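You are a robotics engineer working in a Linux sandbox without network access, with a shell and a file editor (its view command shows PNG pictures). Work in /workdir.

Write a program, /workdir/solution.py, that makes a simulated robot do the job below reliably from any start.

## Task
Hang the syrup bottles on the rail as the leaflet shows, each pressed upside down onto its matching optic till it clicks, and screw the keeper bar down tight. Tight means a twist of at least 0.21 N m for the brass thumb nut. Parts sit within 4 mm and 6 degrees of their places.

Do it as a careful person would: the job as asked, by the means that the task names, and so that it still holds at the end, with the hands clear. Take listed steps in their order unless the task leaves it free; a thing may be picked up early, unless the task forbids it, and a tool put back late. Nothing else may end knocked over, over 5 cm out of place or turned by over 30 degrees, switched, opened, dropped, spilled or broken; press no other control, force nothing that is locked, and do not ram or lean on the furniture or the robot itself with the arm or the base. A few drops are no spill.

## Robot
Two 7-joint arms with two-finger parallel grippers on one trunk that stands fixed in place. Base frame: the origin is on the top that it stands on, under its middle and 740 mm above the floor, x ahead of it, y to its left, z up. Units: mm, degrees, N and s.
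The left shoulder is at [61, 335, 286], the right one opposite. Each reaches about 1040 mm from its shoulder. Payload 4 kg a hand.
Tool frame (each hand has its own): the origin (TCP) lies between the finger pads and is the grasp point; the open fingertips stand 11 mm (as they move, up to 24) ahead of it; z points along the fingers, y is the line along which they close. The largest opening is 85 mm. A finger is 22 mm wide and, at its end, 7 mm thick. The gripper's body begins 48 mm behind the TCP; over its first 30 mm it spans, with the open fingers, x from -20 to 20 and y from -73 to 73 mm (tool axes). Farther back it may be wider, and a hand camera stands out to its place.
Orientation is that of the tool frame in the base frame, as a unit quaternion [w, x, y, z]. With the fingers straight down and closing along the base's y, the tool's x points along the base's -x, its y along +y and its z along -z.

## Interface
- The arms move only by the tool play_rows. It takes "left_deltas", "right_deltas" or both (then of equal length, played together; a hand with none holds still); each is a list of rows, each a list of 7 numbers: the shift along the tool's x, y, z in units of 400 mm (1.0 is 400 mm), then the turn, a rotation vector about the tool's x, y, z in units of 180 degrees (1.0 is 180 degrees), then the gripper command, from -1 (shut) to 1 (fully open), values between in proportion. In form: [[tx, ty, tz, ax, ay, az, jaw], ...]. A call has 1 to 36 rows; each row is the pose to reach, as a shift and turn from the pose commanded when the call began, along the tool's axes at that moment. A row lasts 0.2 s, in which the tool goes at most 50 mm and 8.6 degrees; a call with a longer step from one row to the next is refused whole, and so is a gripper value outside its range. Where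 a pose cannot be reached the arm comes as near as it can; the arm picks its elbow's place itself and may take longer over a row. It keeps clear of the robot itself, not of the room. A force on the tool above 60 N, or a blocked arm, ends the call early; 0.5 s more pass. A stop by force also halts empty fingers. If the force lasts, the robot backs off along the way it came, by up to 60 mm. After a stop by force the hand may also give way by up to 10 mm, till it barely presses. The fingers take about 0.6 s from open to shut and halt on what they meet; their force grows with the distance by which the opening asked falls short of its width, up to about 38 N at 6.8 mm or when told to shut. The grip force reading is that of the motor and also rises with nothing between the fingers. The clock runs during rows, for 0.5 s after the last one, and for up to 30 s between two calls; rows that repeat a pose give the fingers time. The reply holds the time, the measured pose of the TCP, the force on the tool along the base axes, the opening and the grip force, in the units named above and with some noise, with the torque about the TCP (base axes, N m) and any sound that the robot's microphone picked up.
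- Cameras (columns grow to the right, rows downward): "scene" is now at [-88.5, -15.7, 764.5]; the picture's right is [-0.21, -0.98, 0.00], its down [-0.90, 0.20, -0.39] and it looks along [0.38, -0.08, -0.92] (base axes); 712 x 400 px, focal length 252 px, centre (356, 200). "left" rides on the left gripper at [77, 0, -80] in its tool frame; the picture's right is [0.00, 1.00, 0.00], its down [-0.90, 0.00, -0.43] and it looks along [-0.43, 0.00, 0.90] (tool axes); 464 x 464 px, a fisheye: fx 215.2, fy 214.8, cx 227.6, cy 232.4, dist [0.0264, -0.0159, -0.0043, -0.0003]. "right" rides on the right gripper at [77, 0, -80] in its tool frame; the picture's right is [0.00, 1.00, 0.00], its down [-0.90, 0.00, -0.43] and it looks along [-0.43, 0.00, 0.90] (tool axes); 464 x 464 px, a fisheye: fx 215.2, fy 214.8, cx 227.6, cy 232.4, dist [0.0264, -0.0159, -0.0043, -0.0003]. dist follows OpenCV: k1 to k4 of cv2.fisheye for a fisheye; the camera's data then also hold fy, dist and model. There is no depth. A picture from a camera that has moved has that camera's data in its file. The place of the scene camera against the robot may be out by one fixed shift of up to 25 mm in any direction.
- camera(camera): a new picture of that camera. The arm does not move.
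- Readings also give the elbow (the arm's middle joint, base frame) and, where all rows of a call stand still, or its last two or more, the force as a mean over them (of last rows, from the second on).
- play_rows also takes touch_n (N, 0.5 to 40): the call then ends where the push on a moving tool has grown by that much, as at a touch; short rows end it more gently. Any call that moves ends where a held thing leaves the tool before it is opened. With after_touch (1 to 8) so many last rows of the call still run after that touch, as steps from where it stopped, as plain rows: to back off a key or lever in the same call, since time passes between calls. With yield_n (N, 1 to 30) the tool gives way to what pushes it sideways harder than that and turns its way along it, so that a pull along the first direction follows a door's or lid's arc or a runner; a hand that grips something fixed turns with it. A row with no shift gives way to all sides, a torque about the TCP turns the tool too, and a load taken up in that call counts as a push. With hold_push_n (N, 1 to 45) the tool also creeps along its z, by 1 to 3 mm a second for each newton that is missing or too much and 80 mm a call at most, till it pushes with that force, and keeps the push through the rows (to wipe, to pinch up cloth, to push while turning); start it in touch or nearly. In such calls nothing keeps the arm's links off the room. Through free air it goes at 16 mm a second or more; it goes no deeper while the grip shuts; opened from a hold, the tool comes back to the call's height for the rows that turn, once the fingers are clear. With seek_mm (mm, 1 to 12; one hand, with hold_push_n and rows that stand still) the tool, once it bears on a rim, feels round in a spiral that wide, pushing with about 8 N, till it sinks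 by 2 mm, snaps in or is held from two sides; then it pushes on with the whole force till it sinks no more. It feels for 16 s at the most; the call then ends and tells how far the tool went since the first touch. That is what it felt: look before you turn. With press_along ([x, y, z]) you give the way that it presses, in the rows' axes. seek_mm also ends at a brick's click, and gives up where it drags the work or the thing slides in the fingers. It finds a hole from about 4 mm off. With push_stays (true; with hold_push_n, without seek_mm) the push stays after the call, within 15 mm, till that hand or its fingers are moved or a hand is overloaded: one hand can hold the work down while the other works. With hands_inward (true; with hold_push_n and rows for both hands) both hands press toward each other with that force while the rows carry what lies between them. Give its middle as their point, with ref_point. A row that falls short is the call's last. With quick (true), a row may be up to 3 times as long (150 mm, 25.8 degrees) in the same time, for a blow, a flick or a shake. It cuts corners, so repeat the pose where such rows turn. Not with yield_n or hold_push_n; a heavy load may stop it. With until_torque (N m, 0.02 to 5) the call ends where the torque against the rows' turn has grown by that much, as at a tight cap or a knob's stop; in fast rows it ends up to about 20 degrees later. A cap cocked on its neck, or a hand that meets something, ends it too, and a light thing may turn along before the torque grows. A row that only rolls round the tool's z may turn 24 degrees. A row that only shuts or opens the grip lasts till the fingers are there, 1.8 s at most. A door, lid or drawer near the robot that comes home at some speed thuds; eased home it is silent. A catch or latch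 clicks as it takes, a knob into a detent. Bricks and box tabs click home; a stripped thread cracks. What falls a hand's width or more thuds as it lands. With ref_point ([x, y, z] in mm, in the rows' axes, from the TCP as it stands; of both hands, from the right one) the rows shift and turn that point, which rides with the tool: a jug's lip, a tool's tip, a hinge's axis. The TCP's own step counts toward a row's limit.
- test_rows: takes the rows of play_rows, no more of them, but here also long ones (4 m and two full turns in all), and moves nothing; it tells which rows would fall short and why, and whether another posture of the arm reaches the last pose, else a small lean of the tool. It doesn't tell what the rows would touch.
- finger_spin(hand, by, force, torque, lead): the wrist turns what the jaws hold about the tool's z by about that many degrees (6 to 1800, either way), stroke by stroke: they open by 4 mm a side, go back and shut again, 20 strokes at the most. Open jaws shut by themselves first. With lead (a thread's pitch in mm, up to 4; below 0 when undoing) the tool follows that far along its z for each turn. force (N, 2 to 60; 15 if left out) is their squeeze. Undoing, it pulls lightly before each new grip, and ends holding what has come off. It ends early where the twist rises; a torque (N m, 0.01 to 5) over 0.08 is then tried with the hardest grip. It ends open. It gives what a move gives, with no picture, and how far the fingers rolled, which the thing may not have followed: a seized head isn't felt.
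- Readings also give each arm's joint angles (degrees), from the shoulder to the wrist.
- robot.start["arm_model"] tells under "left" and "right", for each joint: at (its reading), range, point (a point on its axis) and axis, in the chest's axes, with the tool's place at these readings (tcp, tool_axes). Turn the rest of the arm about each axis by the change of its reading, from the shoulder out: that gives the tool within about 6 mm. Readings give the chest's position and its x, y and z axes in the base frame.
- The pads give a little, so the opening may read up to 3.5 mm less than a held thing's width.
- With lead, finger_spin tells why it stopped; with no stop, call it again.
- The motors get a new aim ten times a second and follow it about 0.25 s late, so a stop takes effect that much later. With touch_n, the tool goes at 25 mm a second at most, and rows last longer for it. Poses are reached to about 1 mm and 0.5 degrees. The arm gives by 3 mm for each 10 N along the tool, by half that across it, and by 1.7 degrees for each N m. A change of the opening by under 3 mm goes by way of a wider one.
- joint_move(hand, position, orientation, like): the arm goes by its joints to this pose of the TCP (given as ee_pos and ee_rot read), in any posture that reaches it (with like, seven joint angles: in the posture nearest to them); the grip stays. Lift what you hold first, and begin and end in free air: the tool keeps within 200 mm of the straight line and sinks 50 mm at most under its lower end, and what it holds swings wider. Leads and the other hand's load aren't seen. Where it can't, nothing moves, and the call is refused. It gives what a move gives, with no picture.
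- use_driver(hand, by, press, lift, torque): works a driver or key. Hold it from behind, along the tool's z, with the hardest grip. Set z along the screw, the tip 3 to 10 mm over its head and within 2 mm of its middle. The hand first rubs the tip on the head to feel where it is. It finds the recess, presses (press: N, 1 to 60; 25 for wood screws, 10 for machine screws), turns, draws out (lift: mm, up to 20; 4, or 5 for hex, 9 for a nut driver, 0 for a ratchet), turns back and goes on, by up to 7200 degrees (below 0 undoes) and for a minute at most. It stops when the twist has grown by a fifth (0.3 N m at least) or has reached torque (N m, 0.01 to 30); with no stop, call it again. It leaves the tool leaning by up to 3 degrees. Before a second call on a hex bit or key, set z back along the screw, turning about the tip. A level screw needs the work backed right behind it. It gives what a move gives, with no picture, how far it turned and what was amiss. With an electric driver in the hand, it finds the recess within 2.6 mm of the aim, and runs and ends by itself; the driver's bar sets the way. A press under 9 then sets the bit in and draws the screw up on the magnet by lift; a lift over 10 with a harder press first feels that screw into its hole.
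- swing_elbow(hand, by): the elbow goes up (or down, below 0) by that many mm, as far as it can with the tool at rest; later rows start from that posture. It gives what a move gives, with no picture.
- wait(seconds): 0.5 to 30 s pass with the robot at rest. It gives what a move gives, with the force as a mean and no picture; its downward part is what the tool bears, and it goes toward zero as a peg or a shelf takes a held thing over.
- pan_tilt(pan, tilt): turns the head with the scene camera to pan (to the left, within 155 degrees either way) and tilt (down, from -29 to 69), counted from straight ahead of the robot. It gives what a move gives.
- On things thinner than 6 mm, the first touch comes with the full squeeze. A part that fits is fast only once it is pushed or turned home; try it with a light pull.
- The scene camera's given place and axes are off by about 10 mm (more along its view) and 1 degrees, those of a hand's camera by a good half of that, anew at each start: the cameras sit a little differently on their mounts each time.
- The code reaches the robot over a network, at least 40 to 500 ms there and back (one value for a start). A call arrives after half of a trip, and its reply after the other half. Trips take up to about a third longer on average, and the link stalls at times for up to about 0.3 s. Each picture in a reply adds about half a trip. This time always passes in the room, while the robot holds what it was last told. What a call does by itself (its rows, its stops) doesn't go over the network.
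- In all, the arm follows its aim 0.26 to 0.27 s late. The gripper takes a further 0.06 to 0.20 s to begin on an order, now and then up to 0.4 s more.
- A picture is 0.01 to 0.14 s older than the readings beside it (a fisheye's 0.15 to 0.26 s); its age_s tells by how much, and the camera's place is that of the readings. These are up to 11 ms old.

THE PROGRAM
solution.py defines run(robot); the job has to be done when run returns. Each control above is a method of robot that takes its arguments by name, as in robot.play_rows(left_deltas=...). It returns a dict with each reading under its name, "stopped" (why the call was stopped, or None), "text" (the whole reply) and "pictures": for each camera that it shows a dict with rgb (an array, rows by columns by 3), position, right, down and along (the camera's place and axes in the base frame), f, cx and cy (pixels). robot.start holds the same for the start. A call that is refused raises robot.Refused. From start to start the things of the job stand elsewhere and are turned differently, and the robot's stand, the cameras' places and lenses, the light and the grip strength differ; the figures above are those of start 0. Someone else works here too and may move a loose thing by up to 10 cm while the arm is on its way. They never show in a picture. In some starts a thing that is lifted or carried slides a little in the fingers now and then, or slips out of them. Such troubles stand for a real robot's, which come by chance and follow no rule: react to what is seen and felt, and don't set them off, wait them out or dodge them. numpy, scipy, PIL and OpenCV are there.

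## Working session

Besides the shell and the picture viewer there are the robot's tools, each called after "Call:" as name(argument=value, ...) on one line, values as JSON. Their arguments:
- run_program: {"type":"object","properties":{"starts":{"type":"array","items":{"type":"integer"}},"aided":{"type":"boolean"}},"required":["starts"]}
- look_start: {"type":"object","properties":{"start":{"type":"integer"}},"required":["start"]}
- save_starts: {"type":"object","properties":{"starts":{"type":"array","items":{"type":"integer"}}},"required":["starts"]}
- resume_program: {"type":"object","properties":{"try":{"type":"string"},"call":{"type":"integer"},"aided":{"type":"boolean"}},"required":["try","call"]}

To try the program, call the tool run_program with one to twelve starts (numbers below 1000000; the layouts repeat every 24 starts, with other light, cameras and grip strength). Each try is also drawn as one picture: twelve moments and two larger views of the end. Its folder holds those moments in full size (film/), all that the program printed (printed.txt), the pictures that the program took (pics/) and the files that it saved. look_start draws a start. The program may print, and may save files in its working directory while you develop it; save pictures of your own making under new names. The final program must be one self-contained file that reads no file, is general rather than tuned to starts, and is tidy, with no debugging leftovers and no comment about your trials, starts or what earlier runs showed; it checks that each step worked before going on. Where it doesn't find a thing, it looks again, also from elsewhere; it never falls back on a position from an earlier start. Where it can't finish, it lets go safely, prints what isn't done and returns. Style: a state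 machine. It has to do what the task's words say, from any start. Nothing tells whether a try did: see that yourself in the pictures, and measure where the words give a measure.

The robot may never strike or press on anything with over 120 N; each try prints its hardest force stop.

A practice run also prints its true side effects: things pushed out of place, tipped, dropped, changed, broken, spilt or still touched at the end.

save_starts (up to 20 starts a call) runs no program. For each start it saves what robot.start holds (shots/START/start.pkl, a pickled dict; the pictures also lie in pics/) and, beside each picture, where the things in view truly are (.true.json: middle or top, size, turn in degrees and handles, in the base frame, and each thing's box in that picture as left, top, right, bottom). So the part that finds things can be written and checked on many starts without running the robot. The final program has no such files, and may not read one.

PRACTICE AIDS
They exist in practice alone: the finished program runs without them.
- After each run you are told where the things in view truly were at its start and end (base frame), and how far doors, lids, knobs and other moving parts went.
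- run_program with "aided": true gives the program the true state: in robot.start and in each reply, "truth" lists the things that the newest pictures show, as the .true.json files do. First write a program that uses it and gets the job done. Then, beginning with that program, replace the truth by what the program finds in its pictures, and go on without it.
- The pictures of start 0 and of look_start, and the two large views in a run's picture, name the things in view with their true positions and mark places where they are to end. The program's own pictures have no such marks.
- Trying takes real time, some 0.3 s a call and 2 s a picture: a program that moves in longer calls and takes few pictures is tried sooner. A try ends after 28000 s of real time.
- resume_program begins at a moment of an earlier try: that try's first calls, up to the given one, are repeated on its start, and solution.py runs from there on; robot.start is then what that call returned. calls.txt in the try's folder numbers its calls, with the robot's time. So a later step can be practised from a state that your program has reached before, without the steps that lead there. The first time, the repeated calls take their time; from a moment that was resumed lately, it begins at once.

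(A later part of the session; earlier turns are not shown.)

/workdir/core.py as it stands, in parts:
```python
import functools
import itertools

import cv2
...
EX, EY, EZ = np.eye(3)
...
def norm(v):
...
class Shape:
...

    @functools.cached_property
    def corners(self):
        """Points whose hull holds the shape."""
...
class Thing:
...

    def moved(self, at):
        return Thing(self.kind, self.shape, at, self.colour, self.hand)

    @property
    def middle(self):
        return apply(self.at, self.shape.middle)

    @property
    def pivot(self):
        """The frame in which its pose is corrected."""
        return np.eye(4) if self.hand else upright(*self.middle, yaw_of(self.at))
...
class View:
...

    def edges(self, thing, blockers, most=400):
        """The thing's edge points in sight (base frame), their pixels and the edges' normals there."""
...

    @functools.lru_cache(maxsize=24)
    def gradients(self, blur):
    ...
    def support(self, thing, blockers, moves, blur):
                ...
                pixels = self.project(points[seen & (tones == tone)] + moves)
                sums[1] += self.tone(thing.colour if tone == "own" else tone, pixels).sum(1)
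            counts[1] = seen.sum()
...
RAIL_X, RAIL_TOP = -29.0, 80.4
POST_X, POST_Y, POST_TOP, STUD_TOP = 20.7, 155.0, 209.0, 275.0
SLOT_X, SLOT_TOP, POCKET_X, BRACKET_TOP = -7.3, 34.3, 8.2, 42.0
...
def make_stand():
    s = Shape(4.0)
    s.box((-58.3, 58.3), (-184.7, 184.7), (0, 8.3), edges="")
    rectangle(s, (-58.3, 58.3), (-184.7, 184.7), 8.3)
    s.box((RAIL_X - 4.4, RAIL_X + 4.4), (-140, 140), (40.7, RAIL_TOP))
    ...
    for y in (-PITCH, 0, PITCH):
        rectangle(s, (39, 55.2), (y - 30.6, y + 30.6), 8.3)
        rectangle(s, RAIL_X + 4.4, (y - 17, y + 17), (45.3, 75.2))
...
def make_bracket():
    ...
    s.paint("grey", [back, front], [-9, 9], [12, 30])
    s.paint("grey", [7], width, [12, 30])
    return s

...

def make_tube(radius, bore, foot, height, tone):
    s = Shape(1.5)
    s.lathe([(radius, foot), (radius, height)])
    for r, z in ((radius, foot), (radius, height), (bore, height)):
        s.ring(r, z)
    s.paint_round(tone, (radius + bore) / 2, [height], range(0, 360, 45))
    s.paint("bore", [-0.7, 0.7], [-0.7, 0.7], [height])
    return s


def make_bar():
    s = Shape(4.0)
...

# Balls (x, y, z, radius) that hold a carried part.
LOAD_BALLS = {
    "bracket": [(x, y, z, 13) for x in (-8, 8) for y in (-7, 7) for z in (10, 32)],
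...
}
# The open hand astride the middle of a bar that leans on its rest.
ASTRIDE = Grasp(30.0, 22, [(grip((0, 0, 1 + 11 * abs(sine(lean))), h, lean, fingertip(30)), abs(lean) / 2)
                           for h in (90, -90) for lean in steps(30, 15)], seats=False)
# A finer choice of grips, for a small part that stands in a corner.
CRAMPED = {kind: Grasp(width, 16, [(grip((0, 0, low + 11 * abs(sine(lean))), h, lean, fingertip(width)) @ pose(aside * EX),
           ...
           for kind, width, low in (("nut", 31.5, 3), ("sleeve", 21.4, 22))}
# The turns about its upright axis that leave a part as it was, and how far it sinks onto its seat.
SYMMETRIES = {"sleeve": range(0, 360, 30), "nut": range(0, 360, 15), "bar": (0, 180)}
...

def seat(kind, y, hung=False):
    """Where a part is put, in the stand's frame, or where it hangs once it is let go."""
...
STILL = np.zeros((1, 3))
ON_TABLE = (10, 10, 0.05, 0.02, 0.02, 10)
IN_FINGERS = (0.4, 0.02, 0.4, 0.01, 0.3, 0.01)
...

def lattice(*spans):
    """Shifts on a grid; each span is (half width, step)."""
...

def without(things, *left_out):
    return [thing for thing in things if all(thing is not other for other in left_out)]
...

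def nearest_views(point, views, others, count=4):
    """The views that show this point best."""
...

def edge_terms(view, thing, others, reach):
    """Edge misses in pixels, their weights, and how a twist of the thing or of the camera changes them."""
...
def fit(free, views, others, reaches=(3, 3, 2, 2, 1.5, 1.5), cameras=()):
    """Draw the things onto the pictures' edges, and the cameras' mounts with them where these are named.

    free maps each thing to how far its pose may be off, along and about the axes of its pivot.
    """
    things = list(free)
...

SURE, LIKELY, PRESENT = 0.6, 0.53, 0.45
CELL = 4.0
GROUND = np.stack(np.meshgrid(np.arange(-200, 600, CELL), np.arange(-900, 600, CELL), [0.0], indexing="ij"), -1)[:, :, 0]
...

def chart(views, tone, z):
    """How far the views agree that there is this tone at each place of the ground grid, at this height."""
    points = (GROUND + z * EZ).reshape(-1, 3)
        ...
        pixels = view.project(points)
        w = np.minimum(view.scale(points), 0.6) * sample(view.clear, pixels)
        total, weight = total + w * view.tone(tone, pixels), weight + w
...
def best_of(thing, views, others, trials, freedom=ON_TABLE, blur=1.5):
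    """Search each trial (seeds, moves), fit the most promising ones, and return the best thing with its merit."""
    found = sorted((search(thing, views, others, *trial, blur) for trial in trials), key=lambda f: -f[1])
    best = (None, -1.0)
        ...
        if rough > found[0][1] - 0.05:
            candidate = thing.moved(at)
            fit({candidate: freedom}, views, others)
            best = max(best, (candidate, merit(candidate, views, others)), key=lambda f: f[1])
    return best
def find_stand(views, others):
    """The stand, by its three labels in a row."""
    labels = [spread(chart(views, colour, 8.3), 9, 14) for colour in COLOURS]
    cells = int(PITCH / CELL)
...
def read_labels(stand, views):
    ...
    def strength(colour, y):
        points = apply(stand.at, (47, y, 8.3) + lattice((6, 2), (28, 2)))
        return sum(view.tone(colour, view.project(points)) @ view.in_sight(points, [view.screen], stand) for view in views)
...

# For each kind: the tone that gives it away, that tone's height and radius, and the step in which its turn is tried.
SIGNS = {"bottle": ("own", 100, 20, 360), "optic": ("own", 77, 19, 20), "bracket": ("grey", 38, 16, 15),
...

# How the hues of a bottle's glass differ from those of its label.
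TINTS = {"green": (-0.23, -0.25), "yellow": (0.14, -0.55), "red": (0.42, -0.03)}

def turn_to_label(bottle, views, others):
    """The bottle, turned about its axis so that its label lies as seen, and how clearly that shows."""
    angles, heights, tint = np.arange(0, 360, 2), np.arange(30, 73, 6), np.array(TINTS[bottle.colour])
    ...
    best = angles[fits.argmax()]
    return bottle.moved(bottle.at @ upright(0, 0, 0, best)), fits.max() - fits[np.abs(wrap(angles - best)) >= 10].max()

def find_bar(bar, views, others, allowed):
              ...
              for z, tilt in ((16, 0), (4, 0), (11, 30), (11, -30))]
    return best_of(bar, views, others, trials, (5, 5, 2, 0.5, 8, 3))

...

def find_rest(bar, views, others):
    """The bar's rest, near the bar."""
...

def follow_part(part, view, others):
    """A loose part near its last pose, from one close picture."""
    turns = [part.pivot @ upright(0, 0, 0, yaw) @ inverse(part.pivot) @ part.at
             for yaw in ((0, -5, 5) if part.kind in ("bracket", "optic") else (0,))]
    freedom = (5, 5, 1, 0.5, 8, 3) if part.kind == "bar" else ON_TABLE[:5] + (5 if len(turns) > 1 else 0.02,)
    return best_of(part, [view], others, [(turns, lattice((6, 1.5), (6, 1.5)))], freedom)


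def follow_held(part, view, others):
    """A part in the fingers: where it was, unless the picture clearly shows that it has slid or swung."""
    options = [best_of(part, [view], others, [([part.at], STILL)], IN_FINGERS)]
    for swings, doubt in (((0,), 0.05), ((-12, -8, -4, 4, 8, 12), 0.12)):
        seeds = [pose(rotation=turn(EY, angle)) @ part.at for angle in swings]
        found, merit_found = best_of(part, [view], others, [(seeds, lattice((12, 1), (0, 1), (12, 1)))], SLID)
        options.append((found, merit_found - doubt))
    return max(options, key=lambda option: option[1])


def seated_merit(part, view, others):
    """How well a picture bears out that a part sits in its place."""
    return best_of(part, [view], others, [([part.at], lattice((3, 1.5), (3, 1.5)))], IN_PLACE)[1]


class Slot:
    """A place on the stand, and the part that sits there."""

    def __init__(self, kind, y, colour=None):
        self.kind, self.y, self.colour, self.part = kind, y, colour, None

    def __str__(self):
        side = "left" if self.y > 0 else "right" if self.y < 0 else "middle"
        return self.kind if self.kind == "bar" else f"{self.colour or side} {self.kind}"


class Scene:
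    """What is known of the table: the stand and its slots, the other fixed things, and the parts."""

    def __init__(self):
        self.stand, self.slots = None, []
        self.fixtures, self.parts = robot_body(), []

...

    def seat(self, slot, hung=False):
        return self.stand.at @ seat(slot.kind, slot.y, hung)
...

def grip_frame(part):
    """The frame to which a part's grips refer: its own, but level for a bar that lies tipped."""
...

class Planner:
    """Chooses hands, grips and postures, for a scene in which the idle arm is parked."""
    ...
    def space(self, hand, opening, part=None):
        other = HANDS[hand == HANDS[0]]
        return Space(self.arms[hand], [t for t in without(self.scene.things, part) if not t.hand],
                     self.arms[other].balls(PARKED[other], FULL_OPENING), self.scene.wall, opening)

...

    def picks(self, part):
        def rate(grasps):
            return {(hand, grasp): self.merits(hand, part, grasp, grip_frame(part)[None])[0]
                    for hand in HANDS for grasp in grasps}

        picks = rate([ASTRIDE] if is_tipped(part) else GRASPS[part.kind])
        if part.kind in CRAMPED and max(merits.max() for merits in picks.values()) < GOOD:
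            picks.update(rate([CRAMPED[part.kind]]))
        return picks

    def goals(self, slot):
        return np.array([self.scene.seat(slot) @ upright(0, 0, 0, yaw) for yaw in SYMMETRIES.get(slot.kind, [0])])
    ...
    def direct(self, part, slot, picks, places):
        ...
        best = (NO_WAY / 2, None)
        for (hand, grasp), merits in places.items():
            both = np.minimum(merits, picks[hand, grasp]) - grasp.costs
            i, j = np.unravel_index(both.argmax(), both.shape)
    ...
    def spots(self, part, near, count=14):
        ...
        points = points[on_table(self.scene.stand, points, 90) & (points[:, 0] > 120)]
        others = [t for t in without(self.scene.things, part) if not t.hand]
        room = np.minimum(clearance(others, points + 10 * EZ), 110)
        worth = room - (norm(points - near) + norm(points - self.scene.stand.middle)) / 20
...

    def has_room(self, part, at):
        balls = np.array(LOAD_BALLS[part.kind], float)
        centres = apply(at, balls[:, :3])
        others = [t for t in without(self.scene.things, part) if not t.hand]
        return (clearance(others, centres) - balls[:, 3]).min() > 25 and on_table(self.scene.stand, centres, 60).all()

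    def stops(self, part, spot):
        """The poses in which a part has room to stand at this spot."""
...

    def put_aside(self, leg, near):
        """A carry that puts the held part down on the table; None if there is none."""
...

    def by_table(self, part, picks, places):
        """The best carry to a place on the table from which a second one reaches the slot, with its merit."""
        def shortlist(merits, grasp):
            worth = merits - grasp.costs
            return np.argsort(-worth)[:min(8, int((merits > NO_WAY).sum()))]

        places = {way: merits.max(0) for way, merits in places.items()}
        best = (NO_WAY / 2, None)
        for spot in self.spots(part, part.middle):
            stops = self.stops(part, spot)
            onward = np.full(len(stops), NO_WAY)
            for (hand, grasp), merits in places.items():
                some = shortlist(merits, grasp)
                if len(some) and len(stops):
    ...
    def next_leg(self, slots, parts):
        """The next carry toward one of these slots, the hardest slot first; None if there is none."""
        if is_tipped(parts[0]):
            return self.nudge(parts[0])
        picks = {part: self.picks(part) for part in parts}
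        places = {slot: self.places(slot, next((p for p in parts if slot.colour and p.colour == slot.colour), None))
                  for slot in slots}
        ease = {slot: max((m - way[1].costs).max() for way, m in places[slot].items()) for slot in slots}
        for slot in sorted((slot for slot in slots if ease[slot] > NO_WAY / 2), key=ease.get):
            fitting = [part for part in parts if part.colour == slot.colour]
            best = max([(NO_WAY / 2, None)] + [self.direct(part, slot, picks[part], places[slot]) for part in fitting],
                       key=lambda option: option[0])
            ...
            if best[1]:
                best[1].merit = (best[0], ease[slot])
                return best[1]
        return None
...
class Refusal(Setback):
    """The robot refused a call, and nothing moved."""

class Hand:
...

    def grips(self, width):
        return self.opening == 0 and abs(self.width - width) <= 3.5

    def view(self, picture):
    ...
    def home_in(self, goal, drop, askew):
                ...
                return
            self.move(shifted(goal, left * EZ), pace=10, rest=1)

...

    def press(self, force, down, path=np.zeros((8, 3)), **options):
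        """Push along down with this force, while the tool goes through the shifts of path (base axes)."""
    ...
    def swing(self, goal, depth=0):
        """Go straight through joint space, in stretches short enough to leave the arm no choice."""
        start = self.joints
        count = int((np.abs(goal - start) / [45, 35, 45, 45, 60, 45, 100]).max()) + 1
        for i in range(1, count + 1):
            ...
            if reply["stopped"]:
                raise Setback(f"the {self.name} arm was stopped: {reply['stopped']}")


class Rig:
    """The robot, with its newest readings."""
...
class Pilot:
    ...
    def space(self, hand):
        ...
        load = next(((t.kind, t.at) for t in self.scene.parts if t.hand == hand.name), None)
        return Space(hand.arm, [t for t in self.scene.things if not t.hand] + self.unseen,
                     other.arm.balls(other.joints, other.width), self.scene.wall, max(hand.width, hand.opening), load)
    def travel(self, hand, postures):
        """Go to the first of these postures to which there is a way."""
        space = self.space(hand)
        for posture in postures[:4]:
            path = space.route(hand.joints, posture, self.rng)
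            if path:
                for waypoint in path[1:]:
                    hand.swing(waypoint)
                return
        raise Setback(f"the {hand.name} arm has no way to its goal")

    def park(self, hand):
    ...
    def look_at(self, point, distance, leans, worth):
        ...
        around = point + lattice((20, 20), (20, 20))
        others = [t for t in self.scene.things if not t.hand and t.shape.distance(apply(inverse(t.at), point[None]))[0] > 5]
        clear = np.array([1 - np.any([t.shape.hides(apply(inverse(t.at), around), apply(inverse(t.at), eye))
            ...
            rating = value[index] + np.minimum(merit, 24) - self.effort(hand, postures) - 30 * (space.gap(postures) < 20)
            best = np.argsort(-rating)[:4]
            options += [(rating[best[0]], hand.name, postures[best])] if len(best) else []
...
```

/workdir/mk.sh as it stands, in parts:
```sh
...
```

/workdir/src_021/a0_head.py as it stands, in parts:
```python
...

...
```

```bash
cd /workdir; python - <<'E'
def sub(f,a,b,n=1):
    s=open(f).read(); assert s.count(a)>=1,(f,a); open(f,'w').write(s.replace(a,b) if n==0 else s.replace(a,b,n))
def cut(f,a,b,new):
    s=open(f).read(); i=s.index(a); j=s.index(b,i) if b else len(s); open(f,'w').write(s[:i]+new+s[j:])

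sub('src/b_shape.py','''    @functools.cached_property
    def corners(self):''','''    def lowest(self, at):
        """The height of the shape's lowest point at this pose."""
        up, lean = at[2, :3], np.hypot(*at[2, :2])
        heights = [np.minimum(lo * up, hi * up).sum() for lo, hi in self.boxes]
        heights += [up @ (x, y, z) - r * lean for x, y, *ends in self.cones for r, z in (ends[:2], ends[2:])]
        return at[2, 3] + min(heights)

    def resting(self, rotation):
        """The pose in which the shape, turned so, rests on the table with its middle over the origin."""
        at = pose(-rotation @ self.middle, rotation)
        return shifted(at, -self.lowest(at) * EZ)

    @functools.cached_property
    def corners(self):''')

f='src/d_parts.py'
sub(f,'POST_X, POST_Y, POST_TOP, STUD_TOP','PLATE_X, PLATE_Y, PLATE_TOP = 58.3, 184.7, 8.3\nPOST_X, POST_Y, POST_TOP, STUD_TOP')
sub(f,'''    s.box((-58.3, 58.3), (-184.7, 184.7), (0, 8.3), edges="")
    rectangle(s, (-58.3, 58.3), (-184.7, 184.7), 8.3)''','''    s.box((-PLATE_X, PLATE_X), (-PLATE_Y, PLATE_Y), (0, PLATE_TOP), edges="")
    rectangle(s, (-PLATE_X, PLATE_X), (-PLATE_Y, PLATE_Y), PLATE_TOP)''')
sub(f,'(y - 30.6, y + 30.6), 8.3)','(y - 30.6, y + 30.6), PLATE_TOP)')
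sub(f,'[8.3])','[PLATE_TOP])',0)
cut(f,'def make_tube','def make_bar','''def make_tube(radius, bore, foot, height, tone):
    s = Shape(1.5)
    s.lathe([(radius, foot), (radius, height)])
    for r, z in itertools.product((radius, bore), (foot, height)):
        s.ring(r, z)
    s.paint_round(tone, (radius + bore) / 2, [foot, height], range(0, 360, 45))
    s.paint("bore", [-0.7, 0.7], [-0.7, 0.7], [foot, height])
    return s


''')
sub(f,'''    s.paint("grey", [7], width, [12, 30])''','''    s.paint("grey", [7], width, [12, 30])
    s.paint("grey", [7], [-11, 0, 11], [0])''')
sub(f,'''
# Balls (x, y, z, radius) that hold a carried part.''','''
# The ways in which a part can lie on the table, other than upright.
LYING, OVERTURNED = turn(EY, 90), turn(EY, 180)
LIES = {kind: [SHAPES[kind].resting(rotation) for rotation in rotations] for kind, rotations in {
    "bracket": [*LYING @ turn(EZ, [0, 90, 180, 270]), OVERTURNED],
    "optic": LYING @ turn(EZ, [0, 55, -55, 107, -107]),
    "bottle": [LYING], "sleeve": [LYING], "nut": [LYING], "bar": []}.items()}

# Balls (x, y, z, radius) that hold a carried part.''')

f='src/h_fit.py'
cut(f,'ON_TABLE =','def lattice','''# How far a pose may be off, along and about the axes of the thing's pivot.
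ON_TABLE = (10, 10, 0.05, 0.02, 0.02, 10)
FALLEN = (10, 10, 1, 1.5, 1.5, 10)
BAR_ON_TABLE = (5, 5, 2, 1, 8, 3)
IN_PLACE = (2, 2, 0.7, 0.3, 0.3, 0.5)
IN_FINGERS = (0.4, 0.02, 0.4, 0.01, 0.3, 0.01)
SLID = (1.5, 0.02, 1.5, 0.01, 1.5, 0.01)
AT_HAND = (0.15, 0.15, 0.15, 0.05, 0.05, 0.05)
AS_SEEN = (0.4, 0.4, 0.4, 0.01, 0.3, 0.01)


''')
sub(f,'def without(','''def stretch(way, half, step):
    """Shifts along one line."""
    return lattice((half, step))[:, :1] * unit(way)


def without(''')
cut(f,'def nearest_views','def edge_terms','''def sharpness(point, view, others):
    """The pixels to the millimetre with which a view shows this point, less for what hides it."""
    points = point + lattice((12, 12), (12, 12))
    blockers = view.blockers(Thing("point", SHAPES["nut"], pose(point)), others)
    return (view.in_sight(points, blockers).mean() + 0.01) * view.scale(point)


def nearest_views(point, views, others, count=4):
    """The views that show this point best."""
    return sorted(views, key=lambda view: -sharpness(point, view, others))[:count]


''')
sub(f,'''    """Draw the things onto the pictures' edges, and the cameras' mounts with them where these are named.

    free maps each thing to how far its pose may be off, along and about the axes of its pivot.
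    """''','''    """Draw the things onto the pictures' edges, each within its freedom, and the named cameras' mounts with them."""''')

f='src/i_find.py'
sub(f,'chart(views, colour, 8.3)','chart(views, colour, PLATE_TOP)')
sub(f,'(47, y, 8.3)','(47, y, PLATE_TOP)')
sub(f,'''            candidate = thing.moved(at)
''','''            candidate = thing.moved(at)
            candidate.views = list(views)
''')
cut(f,'# For each kind: the tone','# How the hues','''def floor_at(point, others):
    """The height of what lies under a point: the table, or the stand's plate."""
    x, y, _ = apply(inverse(next(t for t in others if t.kind == "stand").at), point)
    return PLATE_TOP * (abs(x) < PLATE_X and abs(y) < PLATE_Y)


def sightings(part, views, others, allowed, tone, z, radius, count):
    """The allowed places of the ground grid at which a spot of this tone and radius shows at this height."""
    image = chart(views, part.colour if tone == "own" else tone, z)
    image = (spread(image, 0.6 * radius) - spread(image, 1.8 * radius)) * allowed
    lit = image > 0
    image[lit] *= clearance(others, GROUND[lit] + z * EZ * (tone != "bore")) > min(9, z / 2)
    return peaks(image, count, max(12, 1.5 * radius))


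# For each kind: the tone that gives it away, that tone's height and radius, and the step in which its turn is tried.
STANDING_SIGNS = {"bottle": ("own", 100, 20, 360), "optic": ("own", 77, 19, 20), "bracket": ("grey", 38, 16, 15),
                  "sleeve": ("bore", 45, 5, 360), "nut": ("bore", 18, 5, 360)}
# The same for a fallen part, and the heights along its own axis at which that tone gathers.
FALLEN_SIGNS = {"bottle": ("own", 30, 22, (12, 55, 98)), "optic": ("own", 26, 19, (42, 70)),
                "bracket": ("grey", 30, 16, (21,)), "sleeve": ("grey", 18, 11, (22,)), "nut": ("yellow", 18, 13, (10,))}


def find_standing(part, views, others, allowed):
    """A part that stands on the table, anywhere on the allowed cells of the ground grid."""
    tone, z, radius, step = STANDING_SIGNS[part.kind]
    best = (None, 0.0)
    for place in sightings(part, views, others, allowed, tone, z, radius, 8 if tone == "bore" else 4):
        near = nearest_views(place + z * EZ, views, others)
        turns = [upright(*place, yaw) for yaw in range(0, 360, 3 * step)]
        at, _ = search(part, near, others, turns, lattice((15, 3), (15, 3)), 2.0)
        turns = [at @ upright(0, 0, 0, yaw) for yaw in range(0, 360, step)]
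        best = max(best, best_of(part, near, others, [(turns, lattice((4, 2), (4, 2)))]), key=BY_MERIT)
        if best[1] > SURE:
            break
    return best


def find_fallen(part, views, others, allowed):
    """A part that lies anyhow on the table or on the stand's plate."""
    tone, z, radius, heights = FALLEN_SIGNS[part.kind]
    best = (None, 0.0)
    for place in sightings(part, views, others, allowed, tone, z, radius, 3):
        near, place = nearest_views(place + z * EZ, views, others, 3), place + floor_at(place, others) * EZ
        trials = []
        for lie, height in itertools.product([np.eye(4), *LIES[part.kind]], heights):
            marked = shifted(lie, -apply(lie, height * EZ) * [1, 1, 0])
            seeds = [upright(*place, yaw) @ marked for yaw in range(0, 360, 15)]
            at, _ = search(part, near[:2], others, seeds, lattice((12, 3), (12, 3)), 2.0)
            trials.append((swung(part.moved(at), steps(8, 4)), lattice((3, 1.5), (3, 1.5))))
        best = max(best, best_of(part, near, others, trials, FALLEN), key=BY_MERIT)
        if best[1] > SURE:
            break
    return best


def swung(part, yaws):
    """A part's poses when it is turned about the upright through its middle."""
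    return [part.pivot @ upright(0, 0, 0, yaw) @ inverse(part.pivot) @ part.at for yaw in yaws]


def find_on_seat(part, views, others, seat_pose):
    """A part that has dropped onto its seat, or part of the way."""
    near = nearest_views(apply(seat_pose, part.shape.middle), views, others, 3)
    half = OVERLAP[part.kind] / 2
    return best_of(part, near, others, [([shifted(seat_pose, half * EZ)], stretch(EZ, half, half / 12))], IN_PLACE)


''')
sub(f,'SURE, LIKELY, PRESENT = 0.6, 0.53, 0.45\n','SURE, LIKELY, PRESENT, FAINT = 0.6, 0.53, 0.45, 0.33\nBY_MERIT = operator.itemgetter(1)\n')
sub(f,'for trial in trials), key=lambda f: -f[1])','for trial in trials), key=BY_MERIT, reverse=True)')
sub(f,'merit(candidate, views, others)), key=lambda f: f[1])','merit(candidate, views, others)), key=BY_MERIT)')
sub(f,'''def turn_to_label(bottle, views, others):
    """The bottle, turned about its axis so that its label lies as seen, and how clearly that shows."""''','''def turn_to_label(bottle, views, others):
    """The bottle's pose, turned about its axis so that its label lies as seen, and how clearly that shows."""''')
sub(f,'return bottle.moved(bottle.at @ upright(0, 0, 0, best)), fits','return bottle.at @ upright(0, 0, 0, best), fits')
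cut(f,'    return best_of(bar, views, others, trials, (5, 5, 2','def find_rest','''    return best_of(bar, nearest_views(middle, views, others, 6), others, trials, BAR_ON_TABLE)


def find(part, views, others, allowed, anyhow=False, seats=()):
    """The best guess at a part, with its merit: standing on the table, or else lying anyhow or on one of these seats."""
    part = part.moved(np.eye(4))
    finders = [find_bar] if part.kind == "bar" else [find_standing] + [find_fallen] * anyhow
    guesses = [finder(part, views, others, allowed) for finder in finders]
    guesses += [find_on_seat(part, views, others, seat_pose) for seat_pose in seats]
    found, merit_found = max(guesses, key=BY_MERIT)
    if found and part.kind != "bar" and found.at[2, 2] > 0.997 and abs(found.at[2, 3]) < 3:
        found.at = upright(*found.at[:2, 3], 0, yaw_of(found.at))
    if found and part.kind == "bottle":
        found.at, _ = turn_to_label(found, views, others)
    return found, merit_found


''')
cut(f,'def follow_part','def seated_merit','''def follow_part(part, view, others):
    """A loose part near its last pose, from a close picture together with the earlier ones that still hold."""
    standing, angular = part.at[2, 2] > 0.9999 and abs(part.at[2, 3]) < 0.5, part.kind in ("bracket", "optic")
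    freedom = BAR_ON_TABLE if part.kind == "bar" else ON_TABLE if standing else FALLEN
    seeds = swung(part, (0, -5, 5) if angular or not standing else (0,))
    if part.kind == "bottle" and part.at[2, 2] ** 2 > 0.5:
        freedom, seeds = (*freedom[:5], 0.02), seeds[:1]
    found, merit_found = best_of(part, [view], others, [(seeds, lattice((6, 1.5), (6, 1.5)))], freedom)
    if part.views and norm(found.middle - part.middle) < 6:
        found.at, found.views = between(part.at, found.at, 0.5), [*part.views[:3], view]
        fit({found: freedom}, found.views, others)
    return found, merit_found


def follow_held(part, view, others):
    """A part in the fingers: where it was, unless the picture clearly shows that it has slid or swung."""
    across, upward = np.cross(EY, part.middle - MOUNT[:3, 3]), view.tool[2, :3] * [1, 0, 1]
    swings = [pose(rotation=turn(EY, angle)) @ part.at for angle in steps(12, 4)]
    options = []
    for seeds, moves, freedom, doubt in (([part.at], STILL, IN_FINGERS, 0),
                                         ([part.at], stretch(across, 3, 0.75), IN_FINGERS, 0.04),
                                         ([part.at], stretch(upward, 18, 0.75), IN_FINGERS, 0.06),
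                                         (swings, lattice((12, 1), (0, 1), (12, 1)), SLID, 0.14)):
        found, merit_found = best_of(part, [view], others, [(seeds, moves)], freedom)
        options.append((found, merit_found - doubt))
    return max(options, key=BY_MERIT)


def find_held(part, view, others, gape):
    """A part that may have slid and swung far in the fingers, but still lies between the pads."""
    pad = (0, gape / 2, fingertip(gape) - 19) + lattice((11, 5.5), (0, 1), (18, 6))
    along = part.at[:3, 1 if part.kind == "bar" else 2]
    seeds = [pose(rotation=turn(EY, angle)) @ shifted(part.at, slide * [1, 0, 1])
             for angle in steps(90, 10) for slide in stretch(along, min(1.3 * part.shape.radius, 105), 15)]
    trials = [([seed], lattice((10, 2), (0, 1), (10, 2))) for seed in seeds
              if abs(part.shape.distance(apply(inverse(seed), pad)).min()) < 3.5]
    return best_of(part, [view], others, trials, SLID) if trials else (part, 0.0)


''')
sub('src/a0_head.py','import functools\nimport itertools\n','import contextlib\nimport functools\nimport itertools\nimport operator\n')
sub('src/c_view.py','maxsize=24','maxsize=18')
E
sh mk.sh > core.py; cat > dev/t1.py <<'E'
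# fallen finds on logged pictures:  run kind[:colour] n n n
from dev.ld import *
import sys
def test(run,kc,N,show=True):
    kind,_,col=kc.partition(':'); VS=[]
    for n in N: v,T,p,d=load2(run,n); VS.append(v)
    S=Scene(); S.stand=next(t for t in T if t.kind=='stand'); S.fixtures=[t for t in T if t.kind in('leaflet',)]
    T=[t for t in T if not t.hand]
    t0=time.process_time(); f,m=find(Thing(kind,SHAPES[kind],None,col or None),VS,T,S.free_ground,True)
    print(run,kc,N,'%.2f'%m,f.middle,'axis',f.at[:3,2],'x',f.at[:3,0],'cpu %.1f'%(time.process_time()-t0))
    print('    truth',[(t['centre'],t['yaw'],t['tilt'],t['foot_top_z']) for t in sorted([t for t in d['truth'] if kind in t['name']],key=lambda t:norm(t['centre']-f.middle))[:1]])
    w=int(np.clip(f.shape.radius*1.1,30,232//2)); w=min([29,39,58,77,116],key=lambda x:abs(x-w))
    return sum([pair(v,T+[f],crop(v,f,w),232//w,.6) for v in f.views[:2]],[])
if __name__=='__main__':
    ims=[]
    for a in sys.argv[1:]:
        r,kc,N=a.split('/'); ims+=test(glob.glob('runs/'+r)[0][5:],kc,[int(n) for n in N.split(',')])
    V.save('v/a.png',V.grid([cv2.resize(i,(464,464)) for i in ims],4))
E
export OMP_NUM_THREADS=1 OPENBLAS_NUM_THREADS=1; ls runs/021_start71 | grep -o 'pic_5[0-9]*' | tr '\n' ' '; python -m dev.t1 021_start70/bottle:yellow/461,466,469 021_start71/bottle:green/540,545 021_start71/bracket/310,316,321
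```

```text
pic_5 pic_501 pic_51 pic_510 pic_514 pic_521 pic_532 pic_540 pic_545 pic_551 pic_555 pic_559 pic_564 pic_569 pic_57 pic_575 pic_583 pic_588 pic_595 021_start70 bottle:yellow [461, 466, 469] 0.77 [344.42 -73.32  25.11] axis [ 0.08 -1.    0.01] x [-0.15 -0.02 -0.99] cpu 2.9
    truth [([345.0, -71.0, 25.0], -176.0, 90, [-7.0, 57.0])]
021_start71 bottle:green [540, 545] 0.64 [ 319.93 -121.63   24.74] axis [ 0.89 -0.46  0.01] x [0.34 0.67 0.66] cpu 2.9
    truth [([317.0, -122.0, 25.0], 63.0, 90, [-10.0, 60.0])]
021_start71 bracket [310, 316, 321] 0.49 [ 220.11 -375.75   25.5 ] axis [-0.91 -0.41  0.01] x [-0.41  0.91  0.  ] cpu 6.0
    truth [([157.0, -328.0, 67.0], 90.0, 1, [46.0, 88.0])]
```

View /workdir/v/a.png

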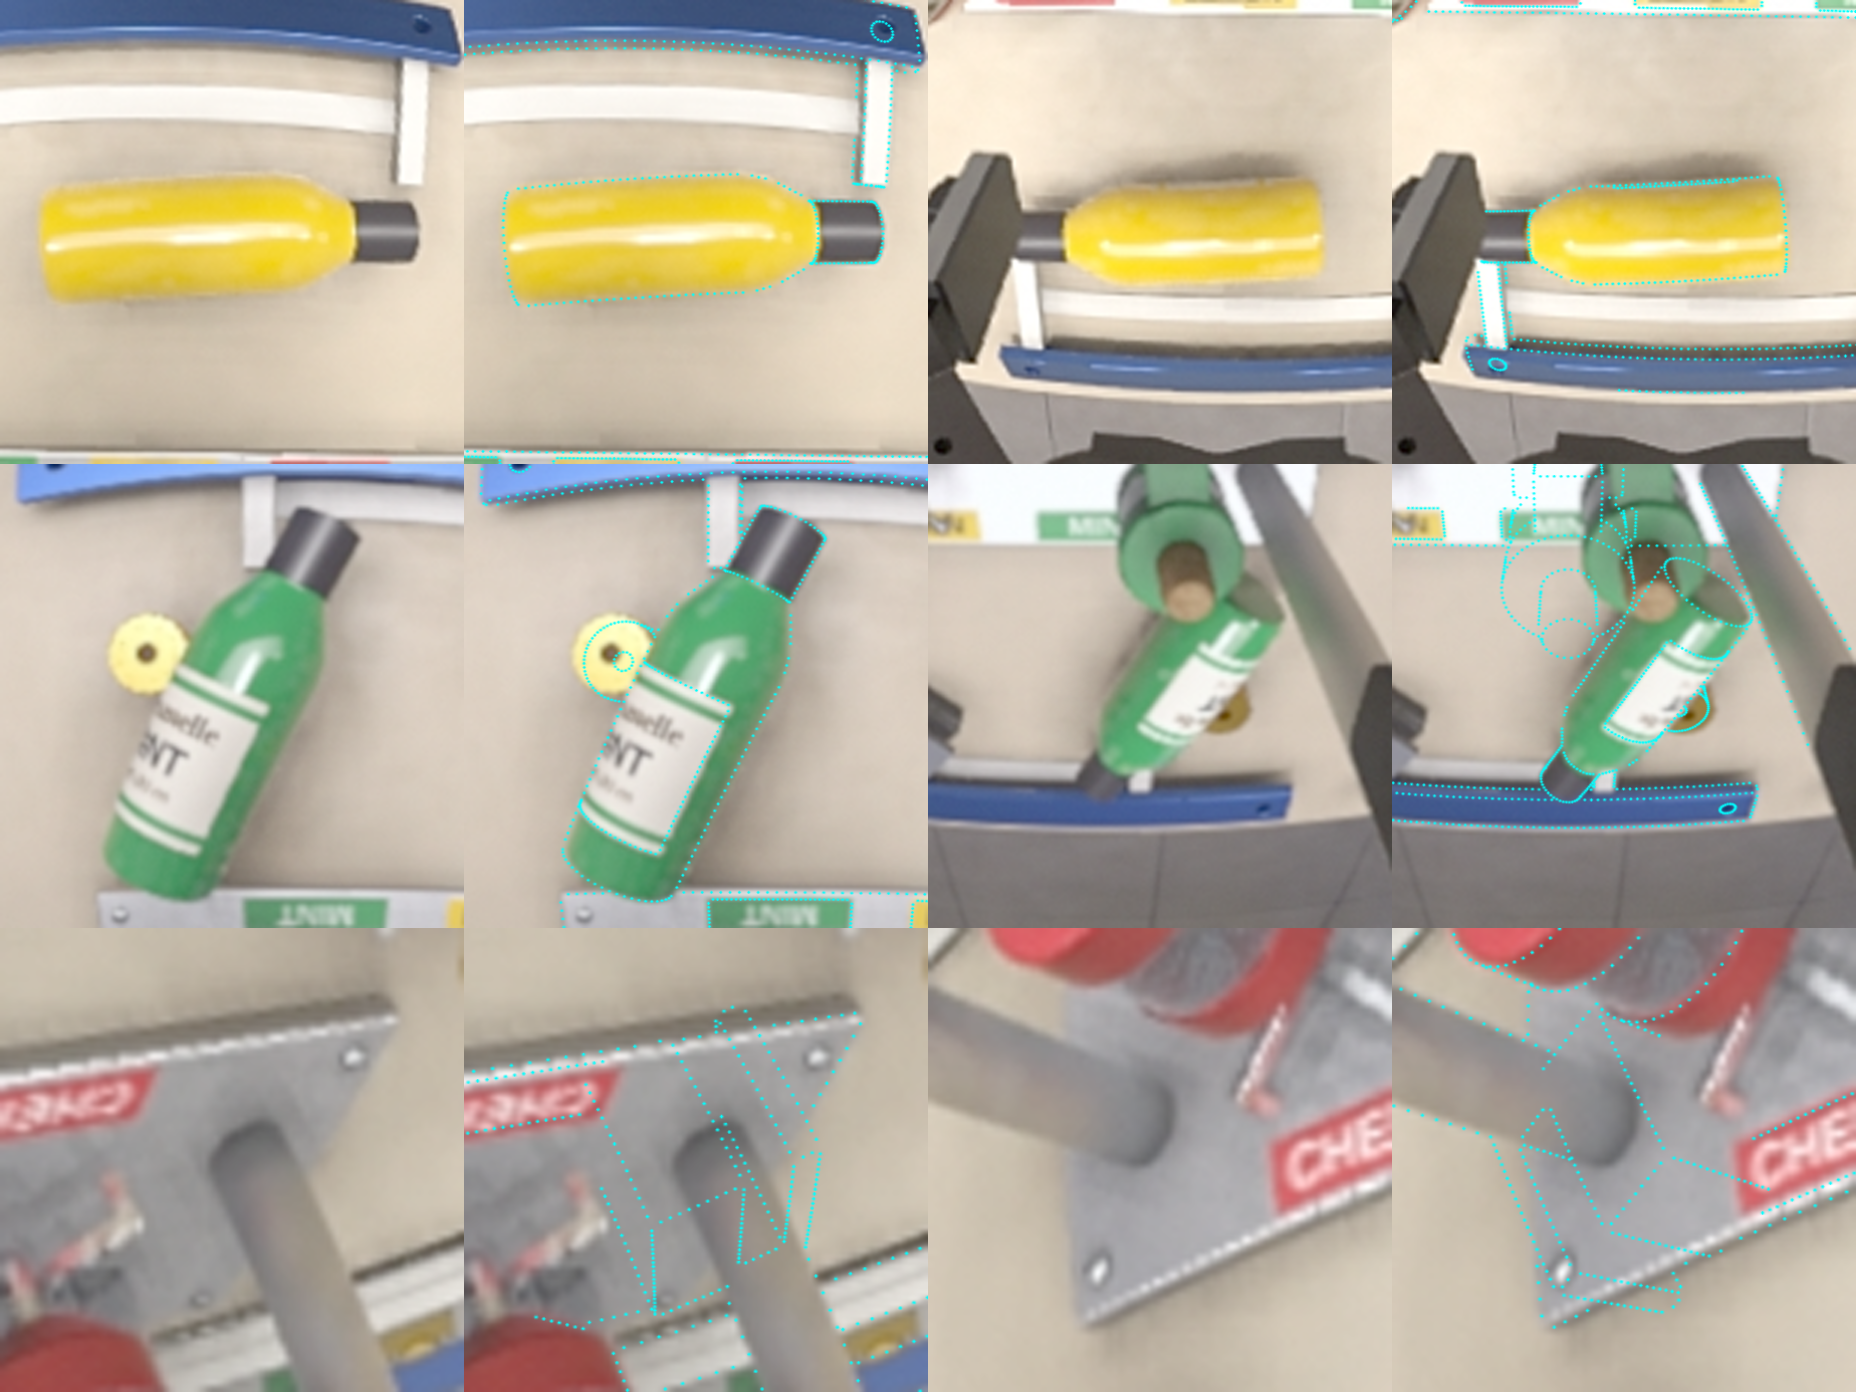

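```bash
cd /workdir; cat > dev/ed.py <<'E'
def sub(f,a,b,n=1):
    f='src/'+f+'.py' if '/' not in f else f
    s=open(f).read(); assert s.count(a)>=1,(f,a); open(f,'w').write(s.replace(a,b) if n==0 else s.replace(a,b,n))
def cut(f,a,b,new):
    f='src/'+f+'.py' if '/' not in f else f
    s=open(f).read(); i=s.index(a); j=s.index(b,i) if b else len(s); open(f,'w').write(s[:i]+new+s[j:])
E
python - <<'E'
from dev.ed import *
cut('c_view','''    @functools.cached_property
    def clear(''','    def edges(self, thing','''    def clear(self, things):
        """One at the pixels that show the table, zero at the rim and where the gripper or these things are."""
        size, eye = self.rgb.shape[1::-1], self.eye
        offset = (np.stack(np.meshgrid(*[np.arange(2, n, 4) for n in size]), -1) - self.centre) / self.focal
        rays = np.dstack([unit(offset) * np.sin(norm(offset))[..., None], np.cos(norm(offset))]) @ eye[:3, :3].T
        ground = eye[:3, 3] + rays * eye[2, 3] / np.maximum(-rays[..., 2:], 0.1)
        seen = self.in_sight(ground.reshape(-1, 3), [self.screen, *things]).reshape(rays.shape[:2])
        return cv2.resize(cv2.erode(np.float32(seen), None), size)

''')
sub('i_find','def chart(views, tone, z):\n    """How far the views agree that there is this tone at each place of the ground grid, at this height."""','def chart(views, tone, z, known=()):\n    """How far the views agree that each place of the ground grid has this tone at this height, but for known things."""')
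sub('i_find','sample(view.clear, pixels)','sample(view.clear(known), pixels)')
cut('i_find','def sightings(','# For each kind','''def sightings(image, radius, z, others, count):
    """The places of a chart at which a spot of this radius shows, and where other things leave room at this height."""
    image = spread(image, 0.6 * radius) - spread(image, 1.8 * radius)
    lit = image > 0
    image[lit] *= clearance(others, GROUND[lit] + z * EZ) > 9
    return peaks(image, count, max(12, 1.5 * radius))


''')
sub('i_find','''    best = (None, 0.0)
    for place in sightings(part, views, others, allowed, tone, z, radius, 8 if tone == "bore" else 4):''','''    image, best = chart(views, part.tone(tone), z) * allowed, (None, 0.0)
    for place in sightings(image, radius, z * (tone != "bore"), others, 8 if tone == "bore" else 4):''')
sub('i_find','''    best = (None, 0.0)
    for place in sightings(part, views, others, allowed, tone, z, radius, 3):''','''    image, best = chart(views, part.tone(tone), z, others if tone == "grey" else ()) * allowed, (None, 0.0)
    for place in sightings(image, radius, z, others, 3):''')
sub('c_view','self.tone(thing.colour if tone == "own" else tone, pixels)','self.tone(thing.tone(tone), pixels)')
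sub('c_view','''    def moved(self, at):''','''    def tone(self, name):
        return self.colour if name == "own" else name

    def moved(self, at):''')

# grasps
cut('g_grasp','# The open hand astride','# A finer choice','')
sub('g_grasp','# The turns about its upright axis','''# For a fallen part: its width between the fingers, the heights along its axis at which it is held,
# the height of what is under the fingers once it stands, and the leans toward its top.
HOLDS = {"bracket": (None, (21,), 0, range(30, 61, 5)), "optic": (17.0, (94,), COLLAR_TOP, range(10, 81, 10)),
         "bottle": (48.8, (66, 84, 48), 0, (2, 8, 14)), "sleeve": (21.4, (27, 20), 0, range(30, 61, 5)),
         "nut": (31.2, (10,), 0, range(30, 61, 5))}
# The turns about its upright axis''')
sub('g_grasp','def seat(kind','''def is_fallen(part):
    return part.kind != "bar" and part.at[2, 2] < 0.9


def is_tipped(part):
    return part.kind == "bar" and abs(part.at[2, 0]) > 0.24


def levelled(bar):
    """A bar's pose with its roll taken out."""
    along, across = bar.at[:3, 1], unit(np.cross(bar.at[:3, 1], EZ))
    return pose(bar.middle, np.column_stack([across, along, np.cross(across, along)])) @ pose(-bar.shape.middle)


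def astride(bar):
    """The open hand astride the middle of a bar that leans on its rest."""
    frame = inverse(bar.at) @ levelled(bar)
    return Grasp(30.0, 22, [(frame @ grip((0, 0, 1 + 11 * abs(sine(lean))), h, lean, fingertip(30)), abs(lean) / 2)
                            for h in (90, -90) for lean in steps(30, 15)], seats=False)


def righting(part):
    """Grips on a fallen part from which a quarter turn about the fingers' line brings its top toward the top."""
    width, heights, under, leans = HOLDS[part.kind]
    x, y, z = part.at[:3, :3].T
    overturned, grips = z[2] < -0.7, []
    across = y if overturned else unit(np.cross(EZ, z))
    if part.kind == "bracket":
        across, width = max([(x, 36.3), (-x, 36.3), (y, 33.6), (-y, 33.6)], key=lambda face: face[0] @ across)
    for way, height, lean in itertools.product([across, -across][:1 + overturned], heights, leans):
        ahead = unit(np.cross(way, EZ))
        frame = pose(apply(part.at, height * EZ), np.column_stack([ahead, way, np.cross(ahead, way)]))
        now, then = frame[2, 3] - part.shape.lowest(part.at), width / 2 if overturned else height - under
        depth = min((now - 1.5 - 11 * sine(lean)) / sine(90 - lean), (then - 1.5 - 11 * sine(90 - lean)) / sine(lean), 16)
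        cost = abs(lean - np.mean(leans)) / 5 + abs(height - heights[0]) / 6
        grips += [(inverse(part.at) @ frame @ grip((0, 0, 0), h, sign * lean, fingertip(width) - depth), cost)
                  for h, sign in ((0, -1), (180, 1))]
    return Grasp(width, 20, grips, seats=False)


def grasps_of(part):
    return [astride(part)] if is_tipped(part) else [righting(part)] if is_fallen(part) else GRASPS[part.kind]


def seat(kind''')

f='l_planner'
cut(f,'def grip_frame','class Planner','')
cut(f,'    def picks(','    def goals(','''    def picks(self, part):
        def rate(grasps):
            return {(hand, grasp): self.merits(hand, part, grasp, part.at[None])[0] for hand in HANDS for grasp in grasps}

        picks = rate(grasps_of(part))
        if part.kind in CRAMPED and not is_fallen(part) and max(merits.max() for merits in picks.values()) < GOOD:
            picks.update(rate([CRAMPED[part.kind]]))
        return picks

''')
cut(f,'    def stops(','    def by_table','''    def stops(self, part, spot, lies):
        """The poses in which a part has room at this spot, lying in one of these ways."""
        poses = [upright(*spot, yaw) @ lie for lie in lies for yaw in range(0, 360, 30)]
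        return np.array([at for at in poses if self.has_room(part, at)]).reshape(-1, 4, 4)

    def put_aside(self, leg, near):
        """A carry that puts the held part down on the table, upright if it can be; None if there is none."""
        part = leg.part
        on_side = [part.shape.resting(turn(EY, 90) @ turn(EZ, roll)) for roll in range(0, 360, 90)]
        over_fingers = [part.shape.resting(turn(EY, way) @ leg.grip[:3, :3].T) for way in (180, 150, -150)]
        for lies in ([np.eye(4)], on_side, over_fingers):
            stops = np.vstack([np.zeros((0, 4, 4))] + [self.stops(part, spot, lies) for spot in self.spots(part, near)])
            index, merit, _ = self.strokes(leg.hand, part, leg.grasp.opening, stops @ leg.grip, LIFT, placing=True)
            if len(index):
                best = index[(np.minimum(merit, 22) - norm(stops[index, :3, 3] - near) / 100).argmax()]
                return Leg(part, leg.hand, leg.grasp, leg.grip, stops[best])
        return None

    def nudge(self, bar):
        """The best way to bring a hand astride a tipped bar; None if there is none."""
        (hand, grasp), merits = max(self.picks(bar).items(), key=lambda pick: (pick[1] - pick[0][1].costs).max())
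        return Leg(bar, hand, grasp, grasp.grips[(merits - grasp.costs).argmax()], bar.at) if merits.max() > NO_WAY else None

''')
cut(f,'    def by_table','            for (hand, grasp), merits in places.items():\n                some','''    def by_table(self, part, picks, places):
        """The best carry to a place on the table, with its merit; given places, a second carry must reach one of them."""
        def shortlist(merits, grasp):
            worth = merits - grasp.costs
            return np.argsort(-worth)[:min(10, int((merits > NO_WAY).sum()))]

        places = {way: merits.max(0) for way, merits in places.items()}
        lies = [part.shape.resting(turn(EY, way)) for way in (90, -90)] if part.at[2, 2] < -0.7 else [np.eye(4)]
        best = (NO_WAY / 2, None)
        for spot in self.spots(part, part.middle):
            stops = self.stops(part, spot, lies)
            onward = np.full(len(stops), NO_WAY if places else 30.0)
''')
cut(f,'        if is_tipped(parts[0]):','        places = {slot','''        if is_tipped(parts[0]):
            return self.nudge(parts[0])
        picks = {part: self.picks(part) for part in parts}
        for part in filter(is_fallen, parts):
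            _, leg = self.by_table(part, picks[part], {})
            if leg:
                return leg
        parts = [part for part in parts if not is_fallen(part)]
''')
sub(f,'                best[1].merit = (best[0], ease[slot])\n','')
sub(f,'''    def has_room(self, part, at):
        balls = np.array(LOAD_BALLS[part.kind], float)
        centres = apply(at, balls[:, :3])
        others = [t for t in without(self.scene.things, part) if not t.hand]
        return (clearance(others, centres) - balls[:, 3]).min() > 25 and on_table(self.scene.stand, centres, 60).all()

''','')
cut(f,'        poses = [upright(*spot, yaw) @ lie','    def put_aside','''        poses = np.array([upright(*spot, yaw) @ lie for lie in lies for yaw in range(0, 360, 30)])
        balls = np.array(LOAD_BALLS[part.kind], float)
        centres = apply(poses, balls[:, :3])
        roomy = clearance(self.scene.around(part), centres) - balls[:, 3] > 25
        return poses[(roomy & on_table(self.scene.stand, centres, 60)).all(1)]

''')
sub(f,'''        others = [t for t in without(self.scene.things, part) if not t.hand]
        room = np.minimum(clearance(others, points + 10 * EZ), 110)''','''        room = np.minimum(clearance(self.scene.around(part), points + 10 * EZ), 110)''')
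sub(f,'''        return Space(self.arms[hand], [t for t in without(self.scene.things, part) if not t.hand],
                     self.arms[other].balls(PARKED[other], FULL_OPENING), self.scene.wall, opening)''','''        idle = self.arms[other].balls(PARKED[other], FULL_OPENING)
        return Space(self.arms[hand], self.scene.around(part), idle, self.scene.wall, opening)''')
sub('k_scene','''    def seat(self''','''    def around(self, part=None):
        """The things that no hand holds, but for this part."""
        return [thing for thing in without(self.things, part) if not thing.hand]

    def seat(self''')

f='m_rig'
sub(f,'''    def grips(self, width):
        return self.opening == 0 and abs(self.width - width) <= 3.5
''','''    @property
    def loaded(self):
        return self.opening == 0 and self.width > 3

    def grips(self, width):
        return self.opening == 0 and abs(self.width - width) <= 3.5
''')
sub(f,'self.move(shifted(goal, left * EZ), pace=10, rest=1)','self.move(shifted(goal, left * EZ), pace=10, rest=1, touch_n=10)')
sub(f,'path=np.zeros((8, 3))','path=np.zeros((10, 3))')
sub(f,'''        start = self.joints
''','''        start, width = self.joints, self.width
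''')
sub(f,'''{reply['stopped']}")
''','''{reply['stopped']}")
            if self.opening == 0 and not self.grips(width):
                raise Setback(f"the {self.name} hand's load has shifted")
''')
f='n_pilot'
sub(f,'[t for t in self.scene.things if not t.hand] + self.unseen','self.scene.around() + self.unseen')
cut(f,'        space = self.space(hand)\n        for posture in postures[:4]','        raise Setback(f"the {hand.name} arm has no way','''        for posture in postures[:4]:
            path = self.space(hand).route(hand.joints, posture, self.rng)
            if path:
                with contextlib.suppress(Refusal):
                    for waypoint in path[1:]:
                        hand.swing(waypoint)
                    return
''')
sub(f,'''        raise Setback(f"the {hand.name} arm has no way to its goal")''','''        raise Refusal(f"the {hand.name} arm has no way to its goal")''')
sub(f,'others = [t for t in self.scene.things if not t.hand and t.shape.distance(apply(inverse(t.at), point[None]))[0] > 5]','others = [t for t in self.scene.around() if clearance([t], point) > 5]')
cut(f,'            best = np.argsort(-rating)[:4]',None,'''            options += [(rating[i], hand.name, postures[i]) for i in np.argsort(-rating)[:15:5]]
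        for _, name, posture in sorted(options, key=operator.itemgetter(0), reverse=True):
            with contextlib.suppress(Refusal):
                hand = self.engage(name)
                hand.open_to(FULL_OPENING)
                self.travel(hand, [posture])
                return hand.picture()
        raise Refusal("no hand can look there")
''')
sub('m_rig','"""The robot refused a call, and nothing moved."""','"""There is no way to make a move; nothing was touched."""')
E
sed -n '/def route/,/def _shorten/p' src/f_plan.py | head -5; grep -n "clear\b" src/*.py
```

```text
    def route(self, start, goal, rng, margin=22.0, tries=500):
        """Joint waypoints from start to goal, or None."""
        ends = np.array([start, goal])
        at_ends = np.minimum(self.gap(ends) - 2, margin)

src/c_view.py:108:    def clear(self, things):
src/i_find.py:25:        w = np.minimum(view.scale(points), 0.6) * sample(view.clear(known), pixels)
src/n_pilot.py:40:        """Draw an empty hand back, or else up, if that leads into the clear."""
src/n_pilot.py:77:        clear = np.array([1 - np.any([t.shape.hides(apply(inverse(t.at), around), apply(inverse(t.at), eye))
src/n_pilot.py:79:        value = worth(unit(eyes - point)) + 40 * clear
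src/p_job.py:119:        """Look at a bottle from the side until it is clear which way its label faces."""
src/p_job.py:313:        """Go on from a setback: try again, put the part aside, or get the empty hand clear and look about."""
src/p_job.py:334:        """Take both hands clear of the work."""
```

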